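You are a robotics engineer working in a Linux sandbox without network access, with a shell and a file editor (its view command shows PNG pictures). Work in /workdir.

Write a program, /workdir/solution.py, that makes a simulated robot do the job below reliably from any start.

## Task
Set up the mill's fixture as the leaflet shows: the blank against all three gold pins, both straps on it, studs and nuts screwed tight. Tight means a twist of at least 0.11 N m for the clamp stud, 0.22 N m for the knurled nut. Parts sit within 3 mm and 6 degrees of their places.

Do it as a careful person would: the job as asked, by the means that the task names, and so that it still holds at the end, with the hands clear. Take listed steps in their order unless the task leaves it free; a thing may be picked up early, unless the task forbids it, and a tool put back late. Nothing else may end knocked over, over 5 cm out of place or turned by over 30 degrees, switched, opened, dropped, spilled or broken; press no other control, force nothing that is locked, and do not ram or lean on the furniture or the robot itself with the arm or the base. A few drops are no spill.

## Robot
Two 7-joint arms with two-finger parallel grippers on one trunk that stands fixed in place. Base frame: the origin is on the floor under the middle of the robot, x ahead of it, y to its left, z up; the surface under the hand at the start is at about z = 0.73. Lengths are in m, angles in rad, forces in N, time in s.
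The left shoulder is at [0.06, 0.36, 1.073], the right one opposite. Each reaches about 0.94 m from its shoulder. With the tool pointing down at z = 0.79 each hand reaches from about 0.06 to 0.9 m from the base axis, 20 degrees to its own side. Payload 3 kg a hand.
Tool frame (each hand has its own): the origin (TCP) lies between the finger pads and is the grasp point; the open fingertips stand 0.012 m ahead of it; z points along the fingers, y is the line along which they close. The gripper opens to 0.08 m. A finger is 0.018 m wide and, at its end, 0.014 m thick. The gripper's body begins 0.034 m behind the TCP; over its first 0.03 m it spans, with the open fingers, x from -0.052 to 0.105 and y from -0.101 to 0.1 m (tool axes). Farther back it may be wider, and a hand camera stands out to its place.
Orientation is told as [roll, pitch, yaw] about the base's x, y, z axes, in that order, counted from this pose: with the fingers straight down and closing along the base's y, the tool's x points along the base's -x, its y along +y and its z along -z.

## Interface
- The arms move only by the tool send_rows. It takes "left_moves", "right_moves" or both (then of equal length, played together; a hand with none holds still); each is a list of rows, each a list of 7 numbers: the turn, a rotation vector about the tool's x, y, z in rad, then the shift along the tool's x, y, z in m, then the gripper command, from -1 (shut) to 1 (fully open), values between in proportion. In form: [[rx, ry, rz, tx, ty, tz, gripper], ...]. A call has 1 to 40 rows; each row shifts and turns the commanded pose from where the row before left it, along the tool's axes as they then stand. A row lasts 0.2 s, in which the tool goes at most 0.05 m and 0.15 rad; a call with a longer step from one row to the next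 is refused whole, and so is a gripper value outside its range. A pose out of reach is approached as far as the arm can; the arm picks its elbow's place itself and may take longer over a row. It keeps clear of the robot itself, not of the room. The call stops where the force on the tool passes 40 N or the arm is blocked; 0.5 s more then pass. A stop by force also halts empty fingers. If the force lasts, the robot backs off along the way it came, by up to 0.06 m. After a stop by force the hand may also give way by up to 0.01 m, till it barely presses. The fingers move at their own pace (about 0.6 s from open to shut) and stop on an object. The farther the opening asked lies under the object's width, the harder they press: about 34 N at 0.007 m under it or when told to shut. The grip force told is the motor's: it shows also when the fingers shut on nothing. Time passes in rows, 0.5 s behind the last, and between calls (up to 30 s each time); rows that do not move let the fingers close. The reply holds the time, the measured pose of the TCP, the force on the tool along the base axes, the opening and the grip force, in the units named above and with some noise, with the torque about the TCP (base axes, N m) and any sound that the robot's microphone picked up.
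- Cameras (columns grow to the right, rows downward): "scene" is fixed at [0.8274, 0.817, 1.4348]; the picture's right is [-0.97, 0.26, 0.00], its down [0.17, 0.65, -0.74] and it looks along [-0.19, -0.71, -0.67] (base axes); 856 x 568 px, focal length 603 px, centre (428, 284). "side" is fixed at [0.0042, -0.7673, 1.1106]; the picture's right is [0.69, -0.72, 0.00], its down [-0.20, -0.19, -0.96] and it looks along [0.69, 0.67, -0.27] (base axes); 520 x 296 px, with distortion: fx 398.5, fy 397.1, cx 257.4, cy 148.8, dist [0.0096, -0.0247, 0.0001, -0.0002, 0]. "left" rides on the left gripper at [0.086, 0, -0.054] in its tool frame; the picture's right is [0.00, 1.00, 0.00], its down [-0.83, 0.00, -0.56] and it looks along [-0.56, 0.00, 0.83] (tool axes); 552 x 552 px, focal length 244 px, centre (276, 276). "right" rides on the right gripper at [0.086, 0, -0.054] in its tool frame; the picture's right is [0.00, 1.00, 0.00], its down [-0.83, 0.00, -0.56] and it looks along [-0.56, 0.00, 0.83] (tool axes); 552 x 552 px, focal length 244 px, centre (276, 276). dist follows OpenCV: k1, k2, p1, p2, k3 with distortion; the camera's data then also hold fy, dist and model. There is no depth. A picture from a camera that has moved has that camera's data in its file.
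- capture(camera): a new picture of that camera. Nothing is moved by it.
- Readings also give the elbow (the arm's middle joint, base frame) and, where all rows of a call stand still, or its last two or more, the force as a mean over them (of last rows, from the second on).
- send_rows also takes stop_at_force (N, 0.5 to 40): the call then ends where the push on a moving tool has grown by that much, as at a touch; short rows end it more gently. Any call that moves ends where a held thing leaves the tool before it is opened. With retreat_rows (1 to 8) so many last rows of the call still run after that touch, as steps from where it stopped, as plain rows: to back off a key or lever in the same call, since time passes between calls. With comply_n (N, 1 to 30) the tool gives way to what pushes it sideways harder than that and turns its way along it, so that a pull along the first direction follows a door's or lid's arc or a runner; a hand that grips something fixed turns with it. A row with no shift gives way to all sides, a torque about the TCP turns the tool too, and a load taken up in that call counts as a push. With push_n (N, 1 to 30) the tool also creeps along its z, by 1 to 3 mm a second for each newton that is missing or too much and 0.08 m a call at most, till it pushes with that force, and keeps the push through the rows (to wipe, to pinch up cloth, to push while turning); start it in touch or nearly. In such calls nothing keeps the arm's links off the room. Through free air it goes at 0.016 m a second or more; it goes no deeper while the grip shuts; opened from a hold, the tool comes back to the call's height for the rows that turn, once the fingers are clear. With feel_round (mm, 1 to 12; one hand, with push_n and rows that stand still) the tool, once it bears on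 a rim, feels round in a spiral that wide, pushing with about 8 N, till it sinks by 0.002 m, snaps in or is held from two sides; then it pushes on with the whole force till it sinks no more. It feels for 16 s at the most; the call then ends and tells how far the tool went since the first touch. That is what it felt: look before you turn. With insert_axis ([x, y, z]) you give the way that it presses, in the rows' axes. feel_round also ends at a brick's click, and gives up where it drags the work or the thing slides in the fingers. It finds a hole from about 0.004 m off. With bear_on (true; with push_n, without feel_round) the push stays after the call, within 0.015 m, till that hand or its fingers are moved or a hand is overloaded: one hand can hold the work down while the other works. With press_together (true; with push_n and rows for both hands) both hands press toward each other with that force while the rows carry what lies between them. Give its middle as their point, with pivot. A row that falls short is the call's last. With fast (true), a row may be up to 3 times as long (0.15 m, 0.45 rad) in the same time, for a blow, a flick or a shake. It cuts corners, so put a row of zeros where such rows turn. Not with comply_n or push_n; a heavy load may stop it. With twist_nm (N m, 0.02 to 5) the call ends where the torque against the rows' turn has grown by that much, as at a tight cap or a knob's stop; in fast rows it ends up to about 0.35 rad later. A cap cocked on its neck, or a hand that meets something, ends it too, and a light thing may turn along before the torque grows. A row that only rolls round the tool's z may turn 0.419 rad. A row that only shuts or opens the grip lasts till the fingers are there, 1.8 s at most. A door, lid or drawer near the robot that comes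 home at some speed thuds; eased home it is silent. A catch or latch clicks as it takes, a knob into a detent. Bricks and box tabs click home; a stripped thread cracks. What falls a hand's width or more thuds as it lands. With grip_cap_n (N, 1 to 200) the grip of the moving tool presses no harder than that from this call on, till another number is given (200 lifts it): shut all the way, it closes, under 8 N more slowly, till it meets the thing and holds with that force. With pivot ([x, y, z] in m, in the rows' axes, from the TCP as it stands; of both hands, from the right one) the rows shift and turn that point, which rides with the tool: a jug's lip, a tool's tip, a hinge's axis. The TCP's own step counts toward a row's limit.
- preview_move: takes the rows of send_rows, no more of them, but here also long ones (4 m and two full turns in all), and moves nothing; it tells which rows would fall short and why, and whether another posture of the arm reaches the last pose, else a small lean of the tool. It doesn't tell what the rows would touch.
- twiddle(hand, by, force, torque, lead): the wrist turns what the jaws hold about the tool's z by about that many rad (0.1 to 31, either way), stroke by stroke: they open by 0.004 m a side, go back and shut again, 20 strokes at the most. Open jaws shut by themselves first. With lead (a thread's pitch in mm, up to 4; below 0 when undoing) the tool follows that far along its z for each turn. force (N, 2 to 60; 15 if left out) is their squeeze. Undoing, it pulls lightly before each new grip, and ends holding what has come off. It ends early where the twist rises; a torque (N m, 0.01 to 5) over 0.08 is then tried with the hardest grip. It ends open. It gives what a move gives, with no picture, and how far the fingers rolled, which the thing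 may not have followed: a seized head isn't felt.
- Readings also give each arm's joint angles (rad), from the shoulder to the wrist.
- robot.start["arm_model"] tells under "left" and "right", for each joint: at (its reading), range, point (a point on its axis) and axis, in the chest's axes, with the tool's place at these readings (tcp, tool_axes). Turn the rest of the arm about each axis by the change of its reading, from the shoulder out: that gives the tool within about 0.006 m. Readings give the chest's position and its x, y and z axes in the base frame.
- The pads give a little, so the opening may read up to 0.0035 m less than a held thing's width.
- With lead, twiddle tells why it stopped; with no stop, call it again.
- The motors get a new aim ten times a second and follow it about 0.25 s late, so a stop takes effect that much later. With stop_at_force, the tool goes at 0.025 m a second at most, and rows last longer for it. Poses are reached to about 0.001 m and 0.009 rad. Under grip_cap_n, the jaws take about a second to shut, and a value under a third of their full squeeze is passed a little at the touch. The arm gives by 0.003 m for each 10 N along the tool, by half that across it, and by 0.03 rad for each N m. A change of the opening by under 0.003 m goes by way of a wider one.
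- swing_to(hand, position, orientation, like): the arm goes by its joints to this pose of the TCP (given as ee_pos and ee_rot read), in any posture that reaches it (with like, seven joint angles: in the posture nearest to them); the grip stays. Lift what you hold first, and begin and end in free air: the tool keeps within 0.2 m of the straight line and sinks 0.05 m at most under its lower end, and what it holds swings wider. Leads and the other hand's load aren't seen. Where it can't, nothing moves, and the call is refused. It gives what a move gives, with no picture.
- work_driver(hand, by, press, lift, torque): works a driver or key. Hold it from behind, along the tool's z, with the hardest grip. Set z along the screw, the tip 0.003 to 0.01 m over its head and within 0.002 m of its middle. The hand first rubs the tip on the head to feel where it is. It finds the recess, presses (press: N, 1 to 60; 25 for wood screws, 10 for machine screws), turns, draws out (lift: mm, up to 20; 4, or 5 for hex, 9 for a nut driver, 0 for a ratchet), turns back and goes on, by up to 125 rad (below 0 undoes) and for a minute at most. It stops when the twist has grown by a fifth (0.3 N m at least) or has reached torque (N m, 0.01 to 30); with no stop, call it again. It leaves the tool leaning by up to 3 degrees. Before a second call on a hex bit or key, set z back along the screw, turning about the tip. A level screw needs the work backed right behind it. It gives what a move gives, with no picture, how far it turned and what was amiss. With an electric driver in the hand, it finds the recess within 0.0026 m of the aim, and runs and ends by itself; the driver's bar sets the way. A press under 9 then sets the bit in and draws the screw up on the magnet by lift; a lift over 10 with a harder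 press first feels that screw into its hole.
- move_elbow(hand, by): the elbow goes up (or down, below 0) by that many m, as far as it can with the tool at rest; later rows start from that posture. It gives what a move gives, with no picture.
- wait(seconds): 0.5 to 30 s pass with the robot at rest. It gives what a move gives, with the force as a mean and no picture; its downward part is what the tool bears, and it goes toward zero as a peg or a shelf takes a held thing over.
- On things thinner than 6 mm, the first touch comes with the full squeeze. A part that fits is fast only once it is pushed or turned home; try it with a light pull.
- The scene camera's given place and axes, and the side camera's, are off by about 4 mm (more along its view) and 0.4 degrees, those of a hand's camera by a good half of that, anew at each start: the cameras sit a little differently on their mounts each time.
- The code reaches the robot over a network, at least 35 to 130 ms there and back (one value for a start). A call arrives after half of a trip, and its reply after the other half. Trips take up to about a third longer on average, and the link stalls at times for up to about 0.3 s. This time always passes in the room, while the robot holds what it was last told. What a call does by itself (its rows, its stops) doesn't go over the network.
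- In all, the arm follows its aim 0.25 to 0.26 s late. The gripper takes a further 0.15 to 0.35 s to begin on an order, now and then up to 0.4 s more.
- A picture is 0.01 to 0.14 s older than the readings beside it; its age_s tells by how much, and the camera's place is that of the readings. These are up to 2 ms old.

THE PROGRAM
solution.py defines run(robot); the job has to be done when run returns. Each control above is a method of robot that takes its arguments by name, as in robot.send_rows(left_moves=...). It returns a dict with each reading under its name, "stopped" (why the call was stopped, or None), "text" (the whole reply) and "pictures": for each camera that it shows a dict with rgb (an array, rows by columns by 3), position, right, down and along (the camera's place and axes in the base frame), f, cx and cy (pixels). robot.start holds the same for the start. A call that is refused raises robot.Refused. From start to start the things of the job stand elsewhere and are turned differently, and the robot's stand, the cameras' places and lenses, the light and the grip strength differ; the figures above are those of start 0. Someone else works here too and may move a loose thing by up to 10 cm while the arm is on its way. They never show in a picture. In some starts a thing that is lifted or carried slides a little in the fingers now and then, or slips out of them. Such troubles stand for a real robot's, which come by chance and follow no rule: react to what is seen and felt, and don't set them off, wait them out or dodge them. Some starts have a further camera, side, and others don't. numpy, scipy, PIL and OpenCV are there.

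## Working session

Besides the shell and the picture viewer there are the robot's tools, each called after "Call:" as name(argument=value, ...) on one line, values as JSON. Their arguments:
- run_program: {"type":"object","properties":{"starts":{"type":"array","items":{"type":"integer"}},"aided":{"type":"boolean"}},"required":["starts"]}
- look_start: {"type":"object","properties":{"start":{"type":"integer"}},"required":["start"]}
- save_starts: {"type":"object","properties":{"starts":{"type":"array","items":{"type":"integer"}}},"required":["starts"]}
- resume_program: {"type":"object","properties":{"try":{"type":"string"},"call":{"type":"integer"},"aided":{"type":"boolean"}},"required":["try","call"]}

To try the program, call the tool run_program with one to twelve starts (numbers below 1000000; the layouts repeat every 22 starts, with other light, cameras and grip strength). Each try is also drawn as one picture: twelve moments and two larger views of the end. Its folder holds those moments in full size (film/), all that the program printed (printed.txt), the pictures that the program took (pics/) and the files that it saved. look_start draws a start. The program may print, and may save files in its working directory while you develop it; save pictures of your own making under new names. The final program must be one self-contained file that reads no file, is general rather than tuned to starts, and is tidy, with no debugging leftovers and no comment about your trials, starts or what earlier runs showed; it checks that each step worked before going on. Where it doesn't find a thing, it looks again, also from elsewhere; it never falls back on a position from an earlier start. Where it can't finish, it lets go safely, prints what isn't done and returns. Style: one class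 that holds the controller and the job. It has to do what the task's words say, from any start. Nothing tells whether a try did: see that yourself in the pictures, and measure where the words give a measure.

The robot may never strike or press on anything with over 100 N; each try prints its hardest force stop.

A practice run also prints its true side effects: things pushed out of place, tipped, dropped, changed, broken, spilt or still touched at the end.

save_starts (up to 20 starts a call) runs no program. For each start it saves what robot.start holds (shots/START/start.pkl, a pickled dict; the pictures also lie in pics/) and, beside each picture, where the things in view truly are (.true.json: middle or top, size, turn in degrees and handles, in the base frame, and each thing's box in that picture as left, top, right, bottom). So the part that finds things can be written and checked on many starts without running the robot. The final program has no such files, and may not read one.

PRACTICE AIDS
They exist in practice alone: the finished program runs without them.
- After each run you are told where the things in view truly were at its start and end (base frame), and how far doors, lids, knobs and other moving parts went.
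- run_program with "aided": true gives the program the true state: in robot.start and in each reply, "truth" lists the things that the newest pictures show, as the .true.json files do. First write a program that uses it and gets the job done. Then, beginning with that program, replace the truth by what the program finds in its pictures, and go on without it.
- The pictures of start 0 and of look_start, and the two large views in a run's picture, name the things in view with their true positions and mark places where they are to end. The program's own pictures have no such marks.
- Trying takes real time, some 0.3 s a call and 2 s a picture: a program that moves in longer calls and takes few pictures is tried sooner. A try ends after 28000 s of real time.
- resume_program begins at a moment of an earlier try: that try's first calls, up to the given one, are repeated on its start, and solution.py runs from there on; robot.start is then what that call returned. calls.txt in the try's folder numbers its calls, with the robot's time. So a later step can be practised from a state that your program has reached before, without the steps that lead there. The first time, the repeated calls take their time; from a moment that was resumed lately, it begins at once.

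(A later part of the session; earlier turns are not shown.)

```bash
cd /workdir; cat src/a_head.py src/a2_kinds.py src/b_hand.py src/b2_grasp.py
```

```text
"""Sets up the milling fixture as its leaflet shows.

The hand cameras are calibrated on the fixture's holes, and the parts are found by fitting their
outlines to several pictures. Each part is then carried to its place, by way of a free spot on the
table where one grip cannot do it, and every step is checked by touch and by sight.
Lengths are in metres; the tables of shapes are in millimetres.
"""
import contextlib
import functools
import itertools
from types import SimpleNamespace as Record

import cv2
import numpy as np
from scipy.spatial.transform import Rotation
import sys; sys.path.insert(0, "/workdir/dev"); from dbg import *  #D

MM = 0.001
QUARTER = np.pi / 2
UP = np.array([0.0, 0.0, 1.0])
DOWN_POSE = np.diag([-1.0, 1.0, -1.0])
HANDS = ("left", "right")
SIDE = {"left": 1, "right": -1}
WOOD, GREY, BLACK, GOLD, BLUE, RED = 1, 2, 4, 8, 16, 32


def turn(x=0.0, y=0.0, z=0.0):
    """The matrix of a rotation vector."""
    return cv2.Rodrigues(np.array([x, y, z], float))[0]


def rotvec(matrix):
    return Rotation.from_matrix(matrix).as_rotvec()


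def frame(place=(0.0, 0.0, 0.0), axes=np.eye(3)):
    pose = np.eye(4)
    pose[:3, :3], pose[:3, 3] = axes, place
    return pose


def carry(pose, points):
    """Points of a frame, told in its parent's axes."""
    return points @ pose[:3, :3].T + pose[:3, 3]


def shifted(pose, shift):
    return frame(pose[:3, 3] + shift, pose[:3, :3])


def swung(pose, point, rotation):
    """A pose turned by a rotation vector about a point."""
    return frame(point, turn(*rotation)) @ shifted(pose, -point)


def line(start, goal, step):
    """Poses that lead straight from one to another in steps that a row can make."""
    shift, rotation = (goal - start)[:3, 3], rotvec(goal[:3, :3] @ start[:3, :3].T)
    count = int(max(np.linalg.norm(shift) / step, np.linalg.norm(rotation) / 0.13)) + 1
    return [frame(start[:3, 3] + share * shift, turn(*share * rotation) @ start[:3, :3])
            for share in np.arange(1, count + 1) / count]


def unit(vectors):
    return vectors / (np.linalg.norm(vectors, axis=-1, keepdims=True) + 1e-12)


def circle(radius, z, x=0.0, y=0.0, corners=24):
    angle = np.linspace(0, 2 * np.pi, corners, endpoint=False)
    return np.c_[x + radius * np.cos(angle), y + radius * np.sin(angle), np.full(corners, z)] * MM


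def oblong(x0, x1, y0, y1, z):
    return np.array([[x0, y0, z], [x1, y0, z], [x1, y1, z], [x0, y1, z]]) * MM


def along_edges(corners):
    """Points all along the edges of a polygon."""
    return np.linspace(corners, np.roll(corners, 1, axis=0), 24).reshape(-1, 3)


def shadow(points):
    """Points along the edge of the shadow that a thing casts straight down on z = 0."""
    return along_edges(points[cv2.convexHull(points[:, :2].astype(np.float32), returnPoints=False)[:, 0]]) * [1, 1, 0]


def piece(colour, *layers):
    """A convex body through level outlines, from the lowest to the highest."""
    return Record(colour=colour, points=np.vstack(layers), foot=layers[0], top=layers[-1])


def rod(colour, radius, z0, z1, x=0.0, y=0.0):
    return piece(colour, circle(radius, z0, x, y), circle(radius, z1, x, y))


def bevelled(colour, radius, z0, z1, bevel=0.7):
    return piece(colour, circle(radius - bevel, z0), circle(radius, z0 + bevel),
                 circle(radius, z1 - bevel), circle(radius - bevel, z1))


def spigot(colour, radius, length, x=0.0):
    return piece(colour, circle(0.62 * radius, 0, x), circle(radius, 2.7, x), circle(radius, length, x))


def box(colour, x0, x1, y0, y1, z0, z1):
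    return piece(colour, oblong(x0, x1, y0, y1, z0), oblong(x0, x1, y0, y1, z1))


def globe(colour, radius, z):
    return piece(colour, *(circle(radius * np.cos(a), z + radius * np.sin(a))
                           for a in np.linspace(-1.5, 1.5, 11)))


# The fixture's frame: x ahead, y to the left, the origin on the plate under the blank's middle.
PINS = [(33.6, 30), (33.6, -30), (16.3, 68.5)]
BUTTONS = [(0, -47.8), (14, 47.8), (-14, 47.8)]
STUDS = [(0, 93), (0, -93)]
POSTS = [(0, 127), (0, -127)]
BALL = (-52, 75)
BLOCK = (-52, -72)
PLATE_MARKS = ([(*p, 9.5) for p in PINS] + [(*p, 6.4) for p in BUTTONS + POSTS + [BALL]]
               + [(*p, 5.3) for p in STUDS] + [(-52, -60, 4.4), (-52, -84, 4.4)]
               + [(x, y, 5.0) for x in (60, -58) for y in (18, -18)])
PLATE_HEIGHT, UNDERCUT, TABLE_GUESS = 0.060, 0.032, 0.73
CAMERA_MOUNT = frame((0.086, 0, -0.0545), np.array([[0, -0.826, -0.563], [1, 0, 0], [0, -0.563, 0.826]]))
FIXTURE = [box(GREY, -96, 96, -96, 96, -60, -39), box(GREY, -108, -96, -26, -10, -60, -42),
           box(GREY, -75, 75, -150, 150, -24, 0)]
PLATE = Record(pieces=[], holes=[circle(r, 0, x, y) for x, y, r in PLATE_MARKS], middle=np.zeros(3))

UPRIGHT, INVERTED, LYING = turn(), turn(x=np.pi), turn(y=np.pi / 2)
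SIDEWAYS = [turn(x=np.pi / 2), turn(x=-np.pi / 2)]
PEG_RESTS = [UPRIGHT, LYING, INVERTED]
SLOTS = [np.vstack([circle(6, z, 7)[np.r_[18:24, 0:7]], circle(6, z, -7)[6:19]]) for z in (0, 14)]


def face(width, z0, z1, half=0, stations=(0, -5, 5), pose=np.eye(4), least=6, risk=0.0):
    """Where the fingers can close along y on a part: the patch they meet, and the least of it that holds."""
    return Record(width=width, z0=z0, z1=z1, half=half, stations=stations, pose=pose, least=least, risk=risk)


def ends(length, radius):
    """The face for a grip from end to end, by which a lying round part can be moved."""
    return face(length, -radius, radius, stations=[0], pose=frame(length / 2 * MM * UP, SIDEWAYS[0]), risk=1.5)


def kind(colour, pieces, rests, count, faces=(), folds=0, holes=()):
    """A sort of part, with its origin under its middle.

    rests: the ways it can lie; folds: its symmetry about z (0 for a round part).
    """
    points = np.vstack([body.points for body in pieces])
    return Record(colour=colour, pieces=pieces, rests=rests, count=count, faces=faces, folds=folds,
                  holes=holes, points=points, middle=(points.max(0) + points.min(0)) / 2)


KINDS = {
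    "wide tray": kind(GREY, [box(GREY, -82, 82, -102, 102, 0, 20)], [UPRIGHT], 1, folds=2),
    "narrow tray": kind(GREY, [box(GREY, -34.5, 34.5, -122.5, 122.5, 0, 12),
                               *(rod(0, radius, z, z + 7, 1.5, y) for y in (93.5, 47.5)
                                 for radius, z in ((8, 12), (4, 19)))], [UPRIGHT], 1, folds=2),
    "blank": kind(GREY, [box(GREY, -60, 60, -25, 25, 0, 28)], [UPRIGHT, SIDEWAYS[0], LYING], 1,
                  [face(50, 0, 28, 60, (0, -9, 9, -22, 22, -38, 38), least=8),
                   face(28, -25, 25, 60, (0, -30, 30), frame(14 * MM * UP, SIDEWAYS[0]), least=8)], folds=2),
    "strap": kind(BLACK, [piece(BLACK, oblong(-50, 50, -15, 15, 0), oblong(-50, 50, -15, 15, 6.5),
                                oblong(-28, 50, -15, 15, 14))], [UPRIGHT, INVERTED, *SIDEWAYS, LYING], 2,
                  [face(30, 0, 14, 48, (0, -16, 16, -32, 32)),
                   face(14, -15, 15, 48, (-20, 22), frame(7 * MM * UP, SIDEWAYS[0]), risk=0.5)],
                  folds=1, holes=SLOTS),
    "block": kind(RED, [spigot(0, 4, 10, -12), spigot(0, 4, 10, 12), box(RED, -21, 21, -11, 11, 10, 28),
                        box(GREY, -9, 9, -9, 9, 28, 32)],
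                  [UPRIGHT, SIDEWAYS[0], LYING, INVERTED, turn(y=1)], 1,
                  [face(22, 10, 28, 21, (0, -12, 12)), face(42, 10, 28, 11, pose=frame(axes=turn(z=QUARTER)))],
                  folds=2),
    "nut": kind(GOLD, [bevelled(GOLD, 11, 0, 7), bevelled(GOLD, 17.1, 7, 21)],
                [*PEG_RESTS, turn(y=0.55), turn(y=0.85), turn(y=1.15)], 2,
                [face(34, 7, 21, stations=[0]), ends(21, 11)], holes=[circle(5.8, 0), circle(5.8, 21)]),
    "post": kind(BLUE, [spigot(BLUE, 5.5, 12), bevelled(BLUE, 9.8, 12, 54)], PEG_RESTS, 2,
                 [face(20, 12, 54), ends(54, 3.5)]),
    "pin": kind(GOLD, [spigot(GOLD, 5.5, 12), bevelled(GOLD, 7.8, 12, 44, 1)], PEG_RESTS, 3,
                [face(16, 12, 43), ends(44, 3.5)]),
    "button": kind(BLACK, [spigot(BLACK, 5.5, 12), bevelled(BLACK, 8.8, 12, 26)], PEG_RESTS, 3,
                   [face(18, 12, 26), ends(26, 3.5)]),
    "stud": kind(GREY, [spigot(0, 5, 10), rod(GREY, 10, 10, 45),
                        piece(GREY, circle(5, 45), circle(5, 82.5), circle(3.5, 84))], [UPRIGHT, LYING], 2,
                 [face(10, 55, 82, stations=[0]), face(20, 10, 45, stations=[0], risk=0.3)]),
    "ball": kind(GREY, [spigot(0, 5.5, 12), bevelled(GREY, 9, 12, 24.6), rod(0, 3.2, 24.6, 35), globe(GREY, 7.9, 42)],
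                 [UPRIGHT, LYING], 1,
                 [face(18, 12, 24), face(16, 38, 46, stations=[0], least=8, risk=1.0), ends(50, 3.5)]),
    "washer": kind(GREY, [bevelled(GREY, 13, 0, 5, 0.5)], [UPRIGHT], 2, [face(26, 0, 5, stations=[0], least=3)],
                   holes=[circle(6, 5)]),
}
PEGS = ("button", "pin", "post", "ball", "block")
SHIFTABLE = ("blank", "strap")
SPIGOTS = {"stud": 10, "button": 12, "pin": 12, "post": 12, "ball": 12, "block": 10}

# The grip that slips at the seat, the knurl's width and the height to grip it at, and the torques to try.
SCREWS = {"stud": Record(clutch=16, width=20, knurl=50.5 * MM, torques=(0.2, 0.2, 0.17, 0.15)),
          "nut": Record(clutch=10, width=34, knurl=18 * MM, torques=(0.34, 0.34, 0.3, 0.27))}
LEAD, STROKE = 1.5 * MM, 5.7
PIN_PLAY = (0.55 * MM, 0.8 * MM)

# The leaflet's steps: the part, its place on the fixture, its yaw, and how deep it goes in or on.
STEPS = ([("stud", (*p, -10), 0, 10) for p in STUDS] + [("button", (*p, -12), 0, 12) for p in BUTTONS]
         + [("pin", (*p, -12), 0, 12) for p in PINS] + [("post", (*p, -12), 0, 12) for p in POSTS]
         + [("block", (*BLOCK, -10), QUARTER, 10), ("ball", (*BALL, -12), 0, 12),
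            ("blank", (1.2, 1.1, 14), QUARTER, 18)]
         + [("strap", (*p, 42), QUARTER * np.sign(p[1]), 32) for p in STUDS]
         + [("washer", (*p, 56), 0, 18) for p in STUDS] + [("nut", (*p, 61), 0, 13) for p in STUDS])

# What is looked over before the blank, before each nut and at the end.
REVIEWS = {"blank": ("stud", *PEGS), "nut": SHIFTABLE, None: SHIFTABLE}

CELL = 2.5 * MM
AREA = (0.32, 1.04, -0.70, 0.74)
GRID, BORDER = (288, 576), 40
LIKELY, CLEAR, SURE = 0.28, 0.45, 0.55

# Clearances round the hand, as (beside, above, the cost of falling short of them).
MARGINS = [(1.25 * MM, 0.2 * MM, np.inf), (2.5 * MM, 1.5 * MM, 1.0), (5 * MM, 3 * MM, 0.3), (10 * MM, 5 * MM, 0.1)]
TILTS = np.radians([side * angle for angle in (0, 10, 20, 30, 38, 45, 52, 60, 75, 90, 105, 117, 128, 142, 180)
                    for side in (1, -1)])
SPINS = 36
MID_ROLL, ROLL_SPAN = -0.785, 2.6
TAKING_GAP, LEAVING_GAP, TIGHT_GAP = 4, 2.5, 2
LIMITS = {"stud": dict(tilt=0), "nut": dict(tilt=0), "washer": dict(drop=7 * MM, push=8),
          "blank": dict(offset=0, shift=np.array([-3.5, -3.5, 0]) * MM), **{name: dict(push=14) for name in PEGS}}
DETOUR = 1.2

# Further ways to set a part down for a new grip: its rest, and a pose from which it may fall into that.
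TURNOVERS = {**{name: [(LYING, turn(y=2.1))] for name in PEGS},
             "block": [(LYING, turn(y=1.83)), (SIDEWAYS[0], turn(x=2.0)), (INVERTED, None)],
             "nut": [(LYING, turn(y=1.83)), (UPRIGHT, UPRIGHT)],
             "strap": [(LYING, None), (INVERTED, None), (SIDEWAYS[1], None)],
             "stud": [(LYING, None)], "blank": [(LYING, None)], "washer": []}
HOVER = 0.055
SWEEPS = (0, 0.9, -0.9)
PARKED = [-0.4, -0.55, 0, 2.65, 0, 1.0, -0.4]

# The underside of the wrist and the forearm: bowls, each so far back from the wrist and so far to its left.
BOWL = np.vstack([circle(65 * np.sin(a), -65 * np.cos(a), corners=12) for a in (0.3, 0.7, 1.1, 1.5)])
BOWLS = [(0, 0), (0, 0.085), (0.09, 0), (0.09, 0.07), (0.18, 0.02)]


def hand_boxes(width):
    """The gripper as boxes (x0, x1, y0, y1, z0, z1 in the tool's frame) at an opening in mm."""
    finger = [(-9, 9, 0, 14, -9, 12), (-10, 10, 7, 20, -18, -9), (-11, 11, 10, 26, -34, -18)]
    boxes = [(x0, x1, *sorted((side * (width / 2 + y0), side * (width / 2 + y1))), z0, z1)
             for x0, x1, y0, y1, z0, z1 in finger for side in (1, -1)]
    return boxes + [(-19, 19, -102, 102, -48, -34), (-25, 25, -104, 104, -66, -48),
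                    (-32, 32, -104, 104, -100, -66), (-53, -30, -17, 17, -89, -46),
                    (72, 95, -16, 16, -88, -48), (95, 109, -16, 16, -88, -56), (30, 75, -6, 6, -92, -68),
                    (-60, 60, -60, 60, -150, -108), (-48, 48, -48, 48, -215, -150)]


def project(view, points):
    """Pixel positions (column, row) of points, and their depths."""
    local = (points - view.place) @ view.axes
    depth = np.maximum(local[..., 2], 0.01)
    return local[..., :2] * (view.f / depth)[..., None] + view.centre, depth


def on_level(view, pixels, z):
    """Where the rays through pixels meet the level z."""
    rays = np.c_[(pixels - view.centre) / view.f, np.ones(len(pixels))] @ view.axes.T
    return view.place + rays * ((z - view.place[2]) / np.minimum(rays[:, 2], -0.05))[:, None]


def sample(image, pixels, smooth=False, outside=0):
    """An image's values at pixel positions, given as rows x columns x 2."""
    return cv2.remap(image, pixels.astype(np.float32), None,
                     cv2.INTER_LINEAR if smooth else cv2.INTER_NEAREST,
                     borderMode=cv2.BORDER_CONSTANT, borderValue=outside)


def paint(image, pixels, value):
    """Fills the convex hull of pixel positions."""
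    hull = cv2.convexHull(np.round(np.clip(pixels, -4000, 4000) * 8).astype(np.int32))
    cv2.fillConvexPoly(image, hull, value, shift=3)


def disc(radius):
    return cv2.getStructuringElement(cv2.MORPH_ELLIPSE, (2 * round(radius) + 1,) * 2)


def slopes(view, points, normals):
    """How many pixels each point moves along its normal in the picture for a metre in the room."""
    pixels, depth = project(view, points)
    along = ((pixels - view.centre) * normals).sum(1) / view.f
    return (np.c_[normals, -along] * (view.f / depth)[:, None]) @ view.axes.T


def robust_step(jacobian, gaps, weights, stiffness, pull, scale):
    """A Gauss-Newton step that discounts outliers; stiffness and pull tell what is known before."""
    step = np.zeros(jacobian.shape[1])
    for width in (4 * scale, 2 * scale, scale, scale):
        w = weights / (1 + ((gaps - jacobian @ step) / width) ** 2)
        step = np.linalg.solve(jacobian.T @ (jacobian * w[:, None]) + stiffness,
                               jacobian.T @ (w * gaps) + stiffness @ pull)
    return step


def find_edges(view, points, normals, reach, colours=None):
    """How far along its normal each outline point's edge lies in the picture, and how sure that is."""
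    steps = np.arange(-reach - 2, reach + 2.01, 0.5)
    lines = project(view, points)[0][:, None] + normals[:, None] * steps[:, None]
    values = sample(view.rgb, lines, True).astype(np.float32)
    change = np.linalg.norm(values[:, 2:] - values[:, :-2], axis=2)
    change /= np.sqrt(values[:, 1:-1].mean(2) + 10)
    middle = change[:, 3:-3]
    merit = np.sqrt(middle) * (middle >= change[:, 2:-4]) * (middle >= change[:, 4:-2])
    merit *= np.exp(-0.5 * (steps[4:-4] / reach) ** 2)
    if colours is not None:
        own = ((sample(view.labels, lines) & colours[:, None]) > 0).astype(np.float32)
        merit *= 1 + (own[:, :-8] + own[:, 1:-7] - own[:, 7:-1] - own[:, 8:]).clip(-0.5, 2)
    rows, best = np.arange(len(points)), merit.argmax(1)
    before, peak, after = (change[rows, best + k] for k in (2, 3, 4))
    offset = 0.25 * (after - before) / np.maximum(2 * peak - before - after, 1e-3)
    return steps[best + 4] + offset.clip(-0.5, 0.5), (merit[rows, best] > 0) * peak ** 2 / (peak ** 2 + 1)


def edge_field(rgb):
    """At each pixel the direction of the edge, as a doubled angle, weighted by how clear it is."""
    image = np.sqrt(cv2.GaussianBlur(rgb.astype(np.float32), (0, 0), 0.7) + 10)
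    dx, dy = cv2.Sobel(image, -1, 1, 0), cv2.Sobel(image, -1, 0, 1)
    xx, yy, xy = (np.einsum("ijk,ijk->ij", a, b) for a, b in ((dx, dx), (dy, dy), (dx, dy)))
    field = np.dstack([xx - yy, 2 * xy]) / (xx + yy + 5)[..., None]
    return np.round(cv2.GaussianBlur(field, (0, 0), 0.7) * 127).astype(np.int8)


def trace(view, loop, spacing):
    """Evenly spaced points on a convex loop, their pixels, and their outward normals in the picture."""
    loop = np.vstack([loop, loop[:1]])
    pixels = project(view, loop)[0]
    sides = pixels[1:] - pixels[:-1]
    lengths = np.hypot(*sides.T) + 1e-6
    ends = np.cumsum(lengths)
    count = int(min(max(ends[-1] / spacing, 8), 90))
    at = (np.arange(count) + 0.5) * (ends[-1] / count)
    side = np.searchsorted(ends, at)
    back = ((ends[side] - at) / lengths[side])[:, None]
    normals = sides[:, ::-1] / lengths[:, None] * [1, -1]
    normals *= np.sign((normals * pixels[1:] * lengths[:, None]).sum())
    return Record(points=loop[side + 1] + (loop[side] - loop[side + 1]) * back,
                  pixels=pixels[side + 1] - sides[side] * back, normals=normals[side],
                  fence=normals, limits=(normals * pixels[1:]).sum(1))


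def outline(view, shape, pose, spacing=3):
    """The edges that a part shows to a camera: points, normals, colours within and weights."""
    eye = (view.place - pose[:3, 3]) @ pose[:3, :3]
    hulls = []
    for body in shape.pieces:
        points = carry(pose, body.points)
        order = cv2.convexHull(project(view, points)[0].astype(np.float32), returnPoints=False)
        hulls.append(trace(view, points[order[:, 0]], spacing))
    loops = [(trace(view, carry(pose, hole), spacing), None, 0, 0.8) for hole in shape.holes
             if (eye[2] > hole[0, 2]) == (hole[0, 2] >= shape.middle[2])]
    for body, hull in zip(shape.pieces, hulls):
        loops.append((hull, body, body.colour, 1.0 if body.colour else 0.5))
        above = eye[2] > body.top[0, 2]
        if len(body.points) < 100 and (above or eye[2] < body.foot[0, 2]):
            loops.append((trace(view, carry(pose, body.top if above else body.foot), spacing), body, 0, 0.4))
    rows = []
    for loop, body, colour, weight in loops:
        row = np.empty((len(loop.points), 7))
        row[:, :3], row[:, 3:5], row[:, 5], row[:, 6] = loop.points, loop.normals, colour, weight
        for other, around in zip(shape.pieces, hulls):
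            if body is not None and other is not body:
                within = (loop.pixels @ around.fence.T - around.limits).max(1) < 0.7
                in_front = (eye[2] > other.foot[0, 2] if other.foot[0, 2] > body.foot[0, 2]
                            else eye[2] < other.top[0, 2])
                row[within, 6] *= 0 if in_front else 0.5
        rows.append(row[row[:, 6] > 0])
    rows = np.vstack(rows)
    return rows[:, :3], rows[:, 3:5], rows[:, 5].astype(np.uint8), rows[:, 6]


def colour_spots(shape, axes):
    """Points on the upper side of a part turned by axes, which show its colour from all around."""
    spots = []
    for body in shape.pieces:
        if body.colour == shape.colour:
            points = body.points @ axes.T
            middle = (points.max(0) + points.min(0)) / 2
            upper = points[points[:, 2] > middle[2] + 0.4 * (points[:, 2].max() - middle[2])]
            upper = middle + (upper[::-(-len(upper) // 7)] - middle) * [0.7, 0.7, 0.9]
            spots += [upper, middle + (upper - middle) * [0.75, 0.75, 1]]
    return np.vstack(spots)


def settled(shape, pose):
    """The pose with a small lean taken out, or None if the part leans clearly."""
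    axes = pose[:3, :3]
    if shape.folds:
        nearest = axes[:, np.abs(axes[2]).argmax()]
        lean, limit = np.cross(nearest * np.sign(nearest[2]), UP), 0.055
    elif abs(axes[2, 2]) > 0.7:
        lean, limit = np.cross(axes[:, 2] * np.sign(axes[2, 2]), UP), 0.13
    else:
        lean, limit = np.cross(axes[:, 2], unit(axes[:, 2] * [1, 1, 0])), 0.13
    if np.linalg.norm(lean) > limit:
        return None
    axes = turn(*lean) @ axes
    return frame(carry(pose, shape.middle) - axes @ shape.middle, axes)


@functools.cache
def hand_points(width):
    """Points on the gripper's skin at an opening in mm; all but the fingers are taken a little larger."""
    boxes = np.array(hand_boxes(width), float).reshape(-1, 3, 2)
    boxes[6:] += [-2, 2]
    points = []
    for index, bounds in enumerate(boxes):
        spacing = 7 if index < 6 else 11 if bounds[2, 1] > -60 else 20
        ticks = [np.linspace(low, high, int(np.ceil((high - low) / spacing)) + 1) for low, high in bounds]
        grid = np.stack(np.meshgrid(*ticks), -1).reshape(-1, 1, 3)
        buried = ((grid > boxes[..., 0]) & (grid < boxes[..., 1])).all(2).any(1)
        points.append(grid[~buried & (grid[:, 0, 2] > bounds[2, 0] - (index < 6)), 0])
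    return np.vstack(points) * MM


@functools.cache
def grasps_of(name):
    """The ways to hold a sort of part: tool poses in its frame, each with its width and its risk."""
    shape, grasps = KINDS[name], {}
    low, high = shape.points.min(0) - MM, shape.points.max(0) + MM
    for face in shape.faces:
        span = face.z1 - face.z0
        patch = np.mgrid[-face.half:face.half + 0.1, 0:1, face.z0 + 0.5:face.z1].reshape(3, -1).T * MM
        body = hand_points(face.width)[hand_points(face.width)[:, 2] < -31 * MM]
        heights = np.linspace(face.z0 + min(7, span / 2), face.z1 - min(4, span / 2), 2 + int(span / 14))
        for tilt, x, z, depth, flip in itertools.product(TILTS, face.stations, heights, (0, 4, 7, 10.5),
                                                         (0, np.pi) if shape.folds == 1 else (0,)):
            axes = turn(y=tilt) @ DOWN_POSE @ turn(z=flip)
            tcp = np.array([x, 0, z]) * MM - axes[:, 2] * depth * MM
            on_pad = (patch - tcp) @ axes / MM
            contact = ((np.abs(on_pad[:, 0]) < 8.5) & (np.abs(on_pad[:, 2] - 1.5) < 9.7)).sum()
            contact /= 17 if face.half else 1
            pose = face.pose @ frame(tcp, axes)
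            points = carry(pose, body)
            if contact >= face.least and not ((points > low) & (points < high)).all(1).any():
                risk = (face.risk + 1.2 * min(abs(tilt), 1) + 1.5 * max(1 - contact / min(14, span), 0) ** 2
                        + abs(x) / (face.half or 15) + 0.01 * abs(on_pad[:, 2].mean()))
                grasps[face.width, tilt, flip, *np.round(tcp / (2 * MM))] = Record(
                    pose=pose, width=face.width, risk=risk, tilt=abs(tilt), offset=abs(x), rough=False)
    return list(grasps.values())


def pinches_of(part):
    """Rough grips with the fingertips on any bit of a part as it lies, good enough to drag it."""
    rings = [ring for body in part.shape.pieces for ring in np.linspace(body.foot, body.top, 12)]
    skin = carry(part.pose, np.vstack([ring if len(ring) > 4 else along_edges(ring) for ring in rings]))
    bottom, top, middle, pinches = skin[:, 2].min(), skin[:, 2].max(), middle_of(part) * [1, 1, 0], []
    heights = sorted({max(z, bottom + MM) for z in (top - 0.04, (bottom + top) / 2 - 5 * MM, top - 0.012)})
    for yaw, tilt, lean in itertools.product(np.linspace(0, 2 * np.pi, 24, endpoint=False),
                                             np.linspace(-0.9, 0.9, 11), np.linspace(-0.3, 0.3, 5)):
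        ahead, axes = turn(z=yaw)[:, 0], turn(z=yaw) @ turn(y=tilt) @ turn(x=lean) @ DOWN_POSE
        tip, reach = axes @ [0, 0, 12.3 * MM] - np.abs(axes[2]) @ [9, 20, 0] * MM * UP, (skin - middle) @ ahead
        for along, z in itertools.product(np.linspace(reach.min() - 3 * MM, reach.max() + 3 * MM, 9), heights):
            tcp = middle + along * ahead + z * UP - tip
            near = (skin - tcp) @ axes / MM
            near = near[(np.abs(near[:, 0]) < 9) & (np.abs(near[:, 2] - 1.5) < 10.5)]
            if len(near) < 10 or np.ptp(near, axis=0).min() < 2.8 or np.ptp(near[:, 1]) > 80 - 2 * TAKING_GAP:
                continue
            low, high = near[:, 1].min(), near[:, 1].max()
            sides = np.array([near[np.abs(near[:, 1] - y) < 1].mean(0)[::2] for y in (low, high)])
            askew, edgy = np.linalg.norm(sides[0] - sides[1]), np.abs(sides - (0, 1.5)).max()
            pose = frame(tcp + axes[:, 1] * (low + high) / 2 * MM, axes)
            pinches.append(Record(pose=np.linalg.solve(part.pose, pose), width=2 * round((high - low) / 2),
                                  risk=abs(tilt) + (high - low) / 15 + askew / 4 + 2 * (edgy / 9) ** 4
                                  + 3 * abs(lean) + abs(along - reach.mean()) / 0.03 + 60 * (z - heights[0]),
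                                  tilt=0, offset=0, rough=True))
    return pinches


def middle_of(part):
    return carry(part.pose, part.shape.middle)


def apart(shape, pose, other):
    """How far any point of a part moves from one pose to another."""
    return np.linalg.norm(carry(pose, shape.points) - carry(other, shape.points), axis=1).max()


def spun(pose, count):
    """A pose turned about its own z in so many equal steps."""
    return np.array([pose @ frame(axes=turn(z=2 * np.pi * step / count)) for step in range(count)])


def resting(shape, axes):
    """The pose of a part, turned by axes, that lies on z = 0 with its middle over the origin."""
    return frame(-(axes @ shape.middle) - UP * ((shape.points - shape.middle) @ axes[2]).min(), axes)


def station(poses, **traits):
    """A place where a hand takes or leaves a part, with all the poses that are alike there."""
    usual = dict(final=False, tilt=np.inf, offset=np.inf, risk=0, depth=0, push=4, drop=0, gap=TAKING_GAP,
                 shift=np.zeros(3), misses=(), settled=None)
    return Record(poses=poses, **usual | traits)


def let_fall(place, **traits):
    """A station at which a part is let go a little above its rest, which leaves room for a slanting hand."""
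    return Record(**vars(place) | dict(drop=5 * MM, risk=place.risk + 0.8, settled=place) | traits)
```

```bash
cd /workdir; cat src/f_arm.py src/h_job.py
```

```text
    # Moving

    def tool(self, hand):
        axes = Rotation.from_euler("xyz", self.state[f"{hand}_ee_rot"]).as_matrix() @ DOWN_POSE
        return frame(self.state[f"{hand}_ee_pos"], axes)

    def width(self, hand):
        return self.state[f"{hand}_width"] / MM

    def note(self, hand, reply, aimed=None):
        """Keeps track of the commanded pose, round which the measured one scatters."""
        self.state, doubt = reply, self.doubt[hand]
        if aimed is None or reply["stopped"]:
            self.aim[hand], doubt[:] = self.tool(hand), (20, 2)
            return
        error = np.linalg.solve(aimed, self.tool(hand))
        way = np.linalg.norm((aimed - self.aim[hand])[:3, 3])
        strayed = np.linalg.norm([error[:3, 3], rotvec(error[:3, :3])], axis=1) > (3 * MM, 0.05)
        doubt += 0.02 + np.array([doubt[1] * (8 * way) ** 2, 0]) + 20 * strayed
        trust = doubt / (doubt + 1) * (way > MM)
        doubt *= 1 - trust
        self.aim[hand] = aimed @ frame(trust[0] * error[:3, 3], turn(*trust[1] * rotvec(error[:3, :3])))

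    def send(self, hand, poses, openings=None, **options):
        """Takes the tool through poses, a row for each; tells why it stopped early, if it did."""
        openings = np.broadcast_to(self.opening[hand] if openings is None else openings, len(poses)).clip(0, 80)
        for first in range(0, max(len(poses) - 1, 1), 39):
            chain = [self.aim[hand], *poses[first:first + 40]]
            steps = [np.linalg.solve(*pair) for pair in zip(chain, chain[1:])]
            rows = [[*rotvec(step[:3, :3]), *step[:3, 3], opening / 40 - 1]
                    for step, opening in zip(steps, openings[first:])]
            reply = self.robot.send_rows(**{f"{hand}_moves": np.round(rows, 6).tolist()}, **options)
            self.note(hand, reply, None if "push_n" in options else chain[-1])
            if reply["stopped"] or np.abs(self.aim[hand] - chain[-1]).max() > 0.025:
                break
        self.opening[hand] = float(openings[-1])
        return self.state["stopped"]

    def grip(self, hand, opening, **options):
        self.send(hand, [self.aim[hand]], opening, **options)

    def crossing(self, hand, start, goal, step):
        """Poses from one to another along a straight line, on which the wrist stays bent and rolls evenly."""
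        ends, poses = self.posture(hand, np.array([start, goal])), np.linspace(start, goal, 1000)
        pointing, inward = poses[:, :3, 2].copy(), unit((self.shoulder[hand] - poses[:, :3, 3]) * [1, 1, 0])
        for bow in np.arange(0, 1, 0.1):
            z = unit(pointing + bow * inward * np.sin(np.linspace(0, np.pi, len(poses)))[:, None])
            y = unit(np.cross(z, [1, 0, 0]))
            poses[:, :3, :3] = np.stack([np.cross(y, z), y, z], axis=2)
            arm = self.posture(hand, poses)
            if arm.bend.min() > min(0.4, ends.bend.min() - 0.02):
                break
        rolls = SIDE[hand] * (arm.roll - np.linspace(*ends.roll, len(poses)))
        poses[:, :3, :3] = poses[:, :3, :3] @ Rotation.from_rotvec(rolls[:, None] * UP).as_matrix()
        change = np.diff(poses, axis=0, prepend=poses[:1])
        rows = np.cumsum(np.maximum(np.linalg.norm(change[:, :3, 3], axis=1) / step,
                                    np.linalg.norm(change[:, :3, :3], axis=(1, 2)) / np.sqrt(2) / 0.13))
        return poses[np.searchsorted(rows, np.linspace(0, rows[-1], int(rows[-1]) + 2))]

    def straight(self, hand, goal, step=0.02, **options):
        return self.send(hand, line(self.aim[hand], goal, step), **options)

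    def rise(self, hand, height, **options):
        return self.straight(hand, shifted(self.aim[hand], height * UP), **options)

    def headroom(self, hand, tools, load=None):
        """How far each tool pose has to rise for the hand and its load to pass well over everything."""
        maps = cv2.dilate(self.height_maps(load), np.ones((17, 17), np.uint8))
        points = hand_points(max(self.opening[hand], round(self.width(hand), -1)))
        if load:
            points = np.vstack([points, carry(load.held, along_edges(load.shape.points))])
        depths = np.maximum(self.intrusion(maps, tools, points), self.arm_intrusion(maps, hand, tools))
        lowest = (tools[:, 2, :3] @ points.T).min(1) + tools[:, 2, 3]
        return np.maximum(depths[:, -1] + 0.015, self.table + (0.04 if load else 0.085) - lowest)

    def low_way(self, hand, way, load):
        """Lifts a way over everything, and bows it sideways where that lets a load stay lower."""
        rows, choices = np.arange(len(way)), []
        across = np.cross((way[-1] - way[0])[:3, 3], UP)
        for bow in (0, 0.03, -0.03, 0.06, -0.06) if np.linalg.norm(across) > 0.15 else [0]:
            poses = way.copy()
            poses[:, :3, 3] += bow * unit(across) * np.sin(np.linspace(0, np.pi, len(way)))[:, None]
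            needed = poses[:, 2, 3] + self.headroom(hand, poses, load)
            needed[[0, -1]] = np.maximum(needed, poses[:, 2, 3])[[0, -1]]
            poses[:, 2, 3] = (needed - 0.025 * np.maximum(np.abs(rows - rows[:, None]) - 1, 0)).max(1)
            strain = min(self.posture(hand, poses).risk.max(), 5)
            choices.append((poses[:, 2, 3].mean() + 0.1 * abs(bow) + 0.02 * strain, poses))
        return min(choices, key=lambda choice: choice[0])[1]

    def travel(self, hand, goal, opening=None, load=None):
        """Rises, crosses over everything and comes down to the goal; a load is carried slowly and low."""
        if self.active not in (hand, None):
            self.park(self.active)
        self.active = hand
        if opening is not None:
            self.opening[hand] = opening
        self.raise_elbow(hand)
        start = self.aim[hand]
        way = self.crossing(hand, start, goal, 0.02 if load else 0.04)
        if load:
            way = self.low_way(hand, way, load)
        else:
            way[:, 2, 3] = np.maximum(way[:, 2, 3], (way[:, 2, 3] + self.headroom(hand, way)).max())
        stopped = self.send(hand, [*line(start, way[0], 0.03), *way, way[-1], *line(way[-1], goal, 0.02), goal])
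        log("  travel", hand, goal[:3, 3] * 1000, "z", np.round(way[::3, 2, 3] * 1000).astype(int), "err", (self.tool(hand) - goal)[:3, 3] * 1000, rotvec(self.tool(hand)[:3, :3] @ goal[:3, :3].T) * 100, np.array(self.state[hand + "_joint angles"]))  #D
        self.raise_elbow(hand)
        return not stopped and np.abs(self.tool(hand) - goal).max() < 0.03

    def raise_elbow(self, hand):
        """Keeps the arm in the upright plane that the planning takes for granted."""
        def slant():
            return abs(np.sin(self.state[f"{hand}_joint angles"][1:3]).prod())

        if slant() > 0.35:
            self.note(hand, self.robot.move_elbow(hand=hand, by=0.3), self.aim[hand])
            log("elbow", hand, np.array(self.state[hand + "_joint angles"]))  #D
        if slant() > 0.55:
            self.unwind(hand)

    def unwind(self, hand):
        """Swings an arm high above the table into its resting posture."""
        self.rise(hand, max(self.table + 0.3 - self.aim[hand][2, 3], 0))
        place = self.parking(hand)[:3, 3].tolist()
        self.note(hand, self.robot.swing_to(hand=hand, position=place, orientation=[0, 0, 0], like=PARKED))
        log("swung", hand, np.array(self.state[hand + "_joint angles"]))  #D

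    def parking(self, hand):
        return frame((0.40, 0.50 * SIDE[hand], self.table + 0.32), DOWN_POSE)

    def park(self, hand):
        """Takes a hand out of the way."""
        self.active = None
        arrived = any(self.travel(hand, self.parking(hand)) for _ in range(2))
        if not arrived or abs(self.state[f"{hand}_joint angles"][2]) > 0.5:
            self.unwind(hand)
        self.active = None

    # Looking

    def look(self, hand):
        view = self.make_view(hand, self.robot.capture(camera=hand)["pictures"][hand], self.width(hand) * MM)
        if hand in self.gains:
            self.label(view)
            self.hide_parts([view], [part for part in self.parts if "tray" in part.name])
        return view

    def viewpoint(self, hand, point, lean, yaw, distance):
        """A tool pose from which the hand's camera sees a point; lean and yaw count from the arm's line."""
        toward = unit((point - self.shoulder[hand]) * [1, 1, 0])
        axes = turn(z=np.arctan2(toward[1], toward[0])) @ turn(y=-lean) @ turn(z=yaw) @ DOWN_POSE
        sight = unit(CAMERA_MOUNT[:3, 2] - 0.15 * CAMERA_MOUNT[:3, 1])
        tool = frame(point - axes @ (distance * sight + CAMERA_MOUNT[:3, 3]), axes)
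        tools = np.array([shifted(tool, -back * toward) for back in np.arange(0, 0.4, 0.01)])
        tools[:, 2, 3] += np.maximum(self.headroom(hand, tools), 0)
        return tools[(self.posture(hand, tools).risk < 0.5).argmax()]

    def sweep(self, hand, yaw=0.0):
        """Pictures of the hand's half of the table."""
        views = []
        for x, pitch, y in [(0.55, 0.2, y) for y in (0.1, 0.32, 0.54)] + [(0.745, 0, y) for y in (0.54, 0.32, 0.1)]:
            axes = turn(z=yaw * SIDE[hand]) @ turn(y=pitch) @ DOWN_POSE
            self.travel(hand, frame((x, y * SIDE[hand], self.table + 0.25), axes), 80)
            views.append(self.look(hand))
        return views

    def find_fixture(self, views):
        """Sweeps the table till the gold rings show, and adds the pictures to views; tells the plate's middle."""
        for yaw in SWEEPS:
            for hand in HANDS:
                views[hand] += self.sweep(hand, yaw)
            rings = [found[0].mean(0) for hand in HANDS for view in views[hand]
                     if (found := self.gold_rings(view, self.table + PLATE_HEIGHT))]
            if rings:
                return np.median(rings, axis=0) - np.r_[np.mean(PINS, axis=0), 0] * MM
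        raise RuntimeError("the fixture cannot be found")

    def study_plate(self, hand, middle, views):
        """Adds close pictures of the plate to views till the hand's camera can be calibrated on them."""
        for distance in (0.21, 0.18, 0.25):
            for lean, yaw in ((0, 0), (0.3, 0), (0, 1.3), (0.3, 1.3), (0.3, -1.3), (0, -1.3)):
                tool = self.viewpoint(hand, middle, lean, yaw, distance)
                self.travel(hand, shifted(tool, UP * max(middle[2] + 0.09 - tool[2, 3], 0)))
                views.append(self.look(hand))
            misfit = self.calibrate(hand, views)
            log("calibrated", hand, misfit, self.plate[hand][:3, 3] * 1000, self.mount[hand][:3, 3] * 1000)  #D
            if misfit < 0.7:
                return
        raise RuntimeError(f"the {hand} camera cannot be calibrated on the fixture")

    def get_bearings(self):
        """Finds the fixture, calibrates both hand cameras on it, maps the table and finds the parts."""
        self.park("right")
        views = {hand: [] for hand in HANDS}
        middle = self.find_fixture(views)
        for hand in reversed(HANDS):
            self.study_plate(hand, middle, views[hand])
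        left, right = self.plate.values()
        self.fixture = frame((left[:3, 3] + right[:3, 3]) / 2, left[:3, :3])
        self.table = self.fixture[2, 3] - PLATE_HEIGHT
        for hand in HANDS:
            self.balance(hand, views[hand])
            for view in views[hand]:
                self.label(view)
        self.first_views = views["left"] + views["right"]
        self.map_table(self.first_views)
        self.search(self.parts, self.first_views)
        self.map_clutter(self.first_views)

    # The job

    def loose(self):
        return [part for part in self.parts if part.shape.faces and part.goal is None]

    def carry_out(self, move):
        """Takes a part to the move's goal, and finds it again if that goes wrong."""
        hand, part = move.hand, move.part
        log("MOVE", part.name, hand, "final" if move.goal.final else "relay", "risk", move.risk, "grasp", move.grasp.risk, move.grasp.width, move.grasp.pose[:3, 3] * 1000, "tilts", np.degrees(np.arccos([-(pose @ move.grasp.pose)[2, 2] for pose in (move.source, move.target)])), "from", move.source[:3, 3] * 1000, "to", move.target[:3, 3] * 1000, "shift", move.shift * 1000)  #D
        if not self.take(move):
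            part.misses.append(move.source @ move.grasp.pose)
            self.find(part, middle_of(part))
            return
        part.inspected, part.score = False, 1
        arrived = self.leave(move)
        if not arrived and any(self.holds(hand) and self.set_down(move) for _ in range(3)):
            self.find(part, middle_of(part))
            return
        if not arrived:
            log("LOST", part.name)  #D
            part.pose = self.tool(hand) @ part.held
            self.let_go(hand, move.opening)
        over_its_place = part.name not in PEGS and np.linalg.norm((part.pose - move.target)[:2, 3]) < 0.03
        if move.goal.final and (arrived or over_its_place):
            part.goal = move.goal
            self.confirm(part, [self.look(hand)] if arrived and part.name != "blank" else None)
        elif not arrived:
            self.find(part, middle_of(part) * [1, 1, 0] + (self.table + 0.03) * UP)

    def due(self):
        """The sort of part that the leaflet asks for next, or None."""
        loose = {part.name for part in self.loose()}
        return next((name for name, *_ in STEPS if name in loose), None)

    def advance(self, name):
        """Makes one move with a loose part of this sort, the hardest to handle first."""
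        loose = [part for part in self.loose() if part.name == name]
        for part in loose:
            if part.pose is None:
                self.find(part, None)
            elif not part.inspected and (part.score < CLEAR or part.pose[2, 2] < 0.999):
                self.find(part, middle_of(part))
        goals = [self.goal(*step) for step in STEPS if step[0] == name]
        free = [goal for goal in goals
                if not any(part.goal and np.array_equal(part.goal.poses, goal.poses) for part in self.parts)]
        moves = [move for part in loose if (move := self.plan(part, free))]
        if moves:
            self.carry_out(max(moves, key=lambda move: move.risk))
        elif not loose[0].inspected:
            self.find(loose[0], middle_of(loose[0]))
        else:
            self.drag_clear(loose[0])

    def assemble(self):
        """Follows the leaflet step by step, and goes back to a step that turns out not to have held."""
        tries = {name: 8 + 6 * shape.count for name, shape in KINDS.items()}
        while True:
            checkpoint(self)  #D
            if self.due() in REVIEWS:
                self.review(REVIEWS[self.due()])
            name = self.due()
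            if name is None:
                return
            if tries[name] == 0:
                raise RuntimeError(f"a {name} does not go into its place")
            tries[name] -= 1
            self.advance(name)

    def work(self):
        try:
            resumed(self)  #D
            self.get_bearings()
            for p in self.parts: log(p.name, *describe(p), p.score)  #D
            self.assemble()
            print("The fixture is set up.")
            log("DONE")  #D
        except (RuntimeError, self.robot.Refused) as trouble:
            log("TROUBLE", trouble)  #D
            loose = ", ".join(part.name for part in self.loose()) or "nothing"
            print(f"Not finished: {trouble}. Still loose: {loose}.")
        with contextlib.suppress(self.robot.Refused):
            if self.carrying:
                self.set_down(self.carrying)
            if self.active:
                self.park(self.active)


def run(robot):
    cv2.setNumThreads(1)
    job = FixtureJob(robot)
    attach(job)  #D
    job.work()
```

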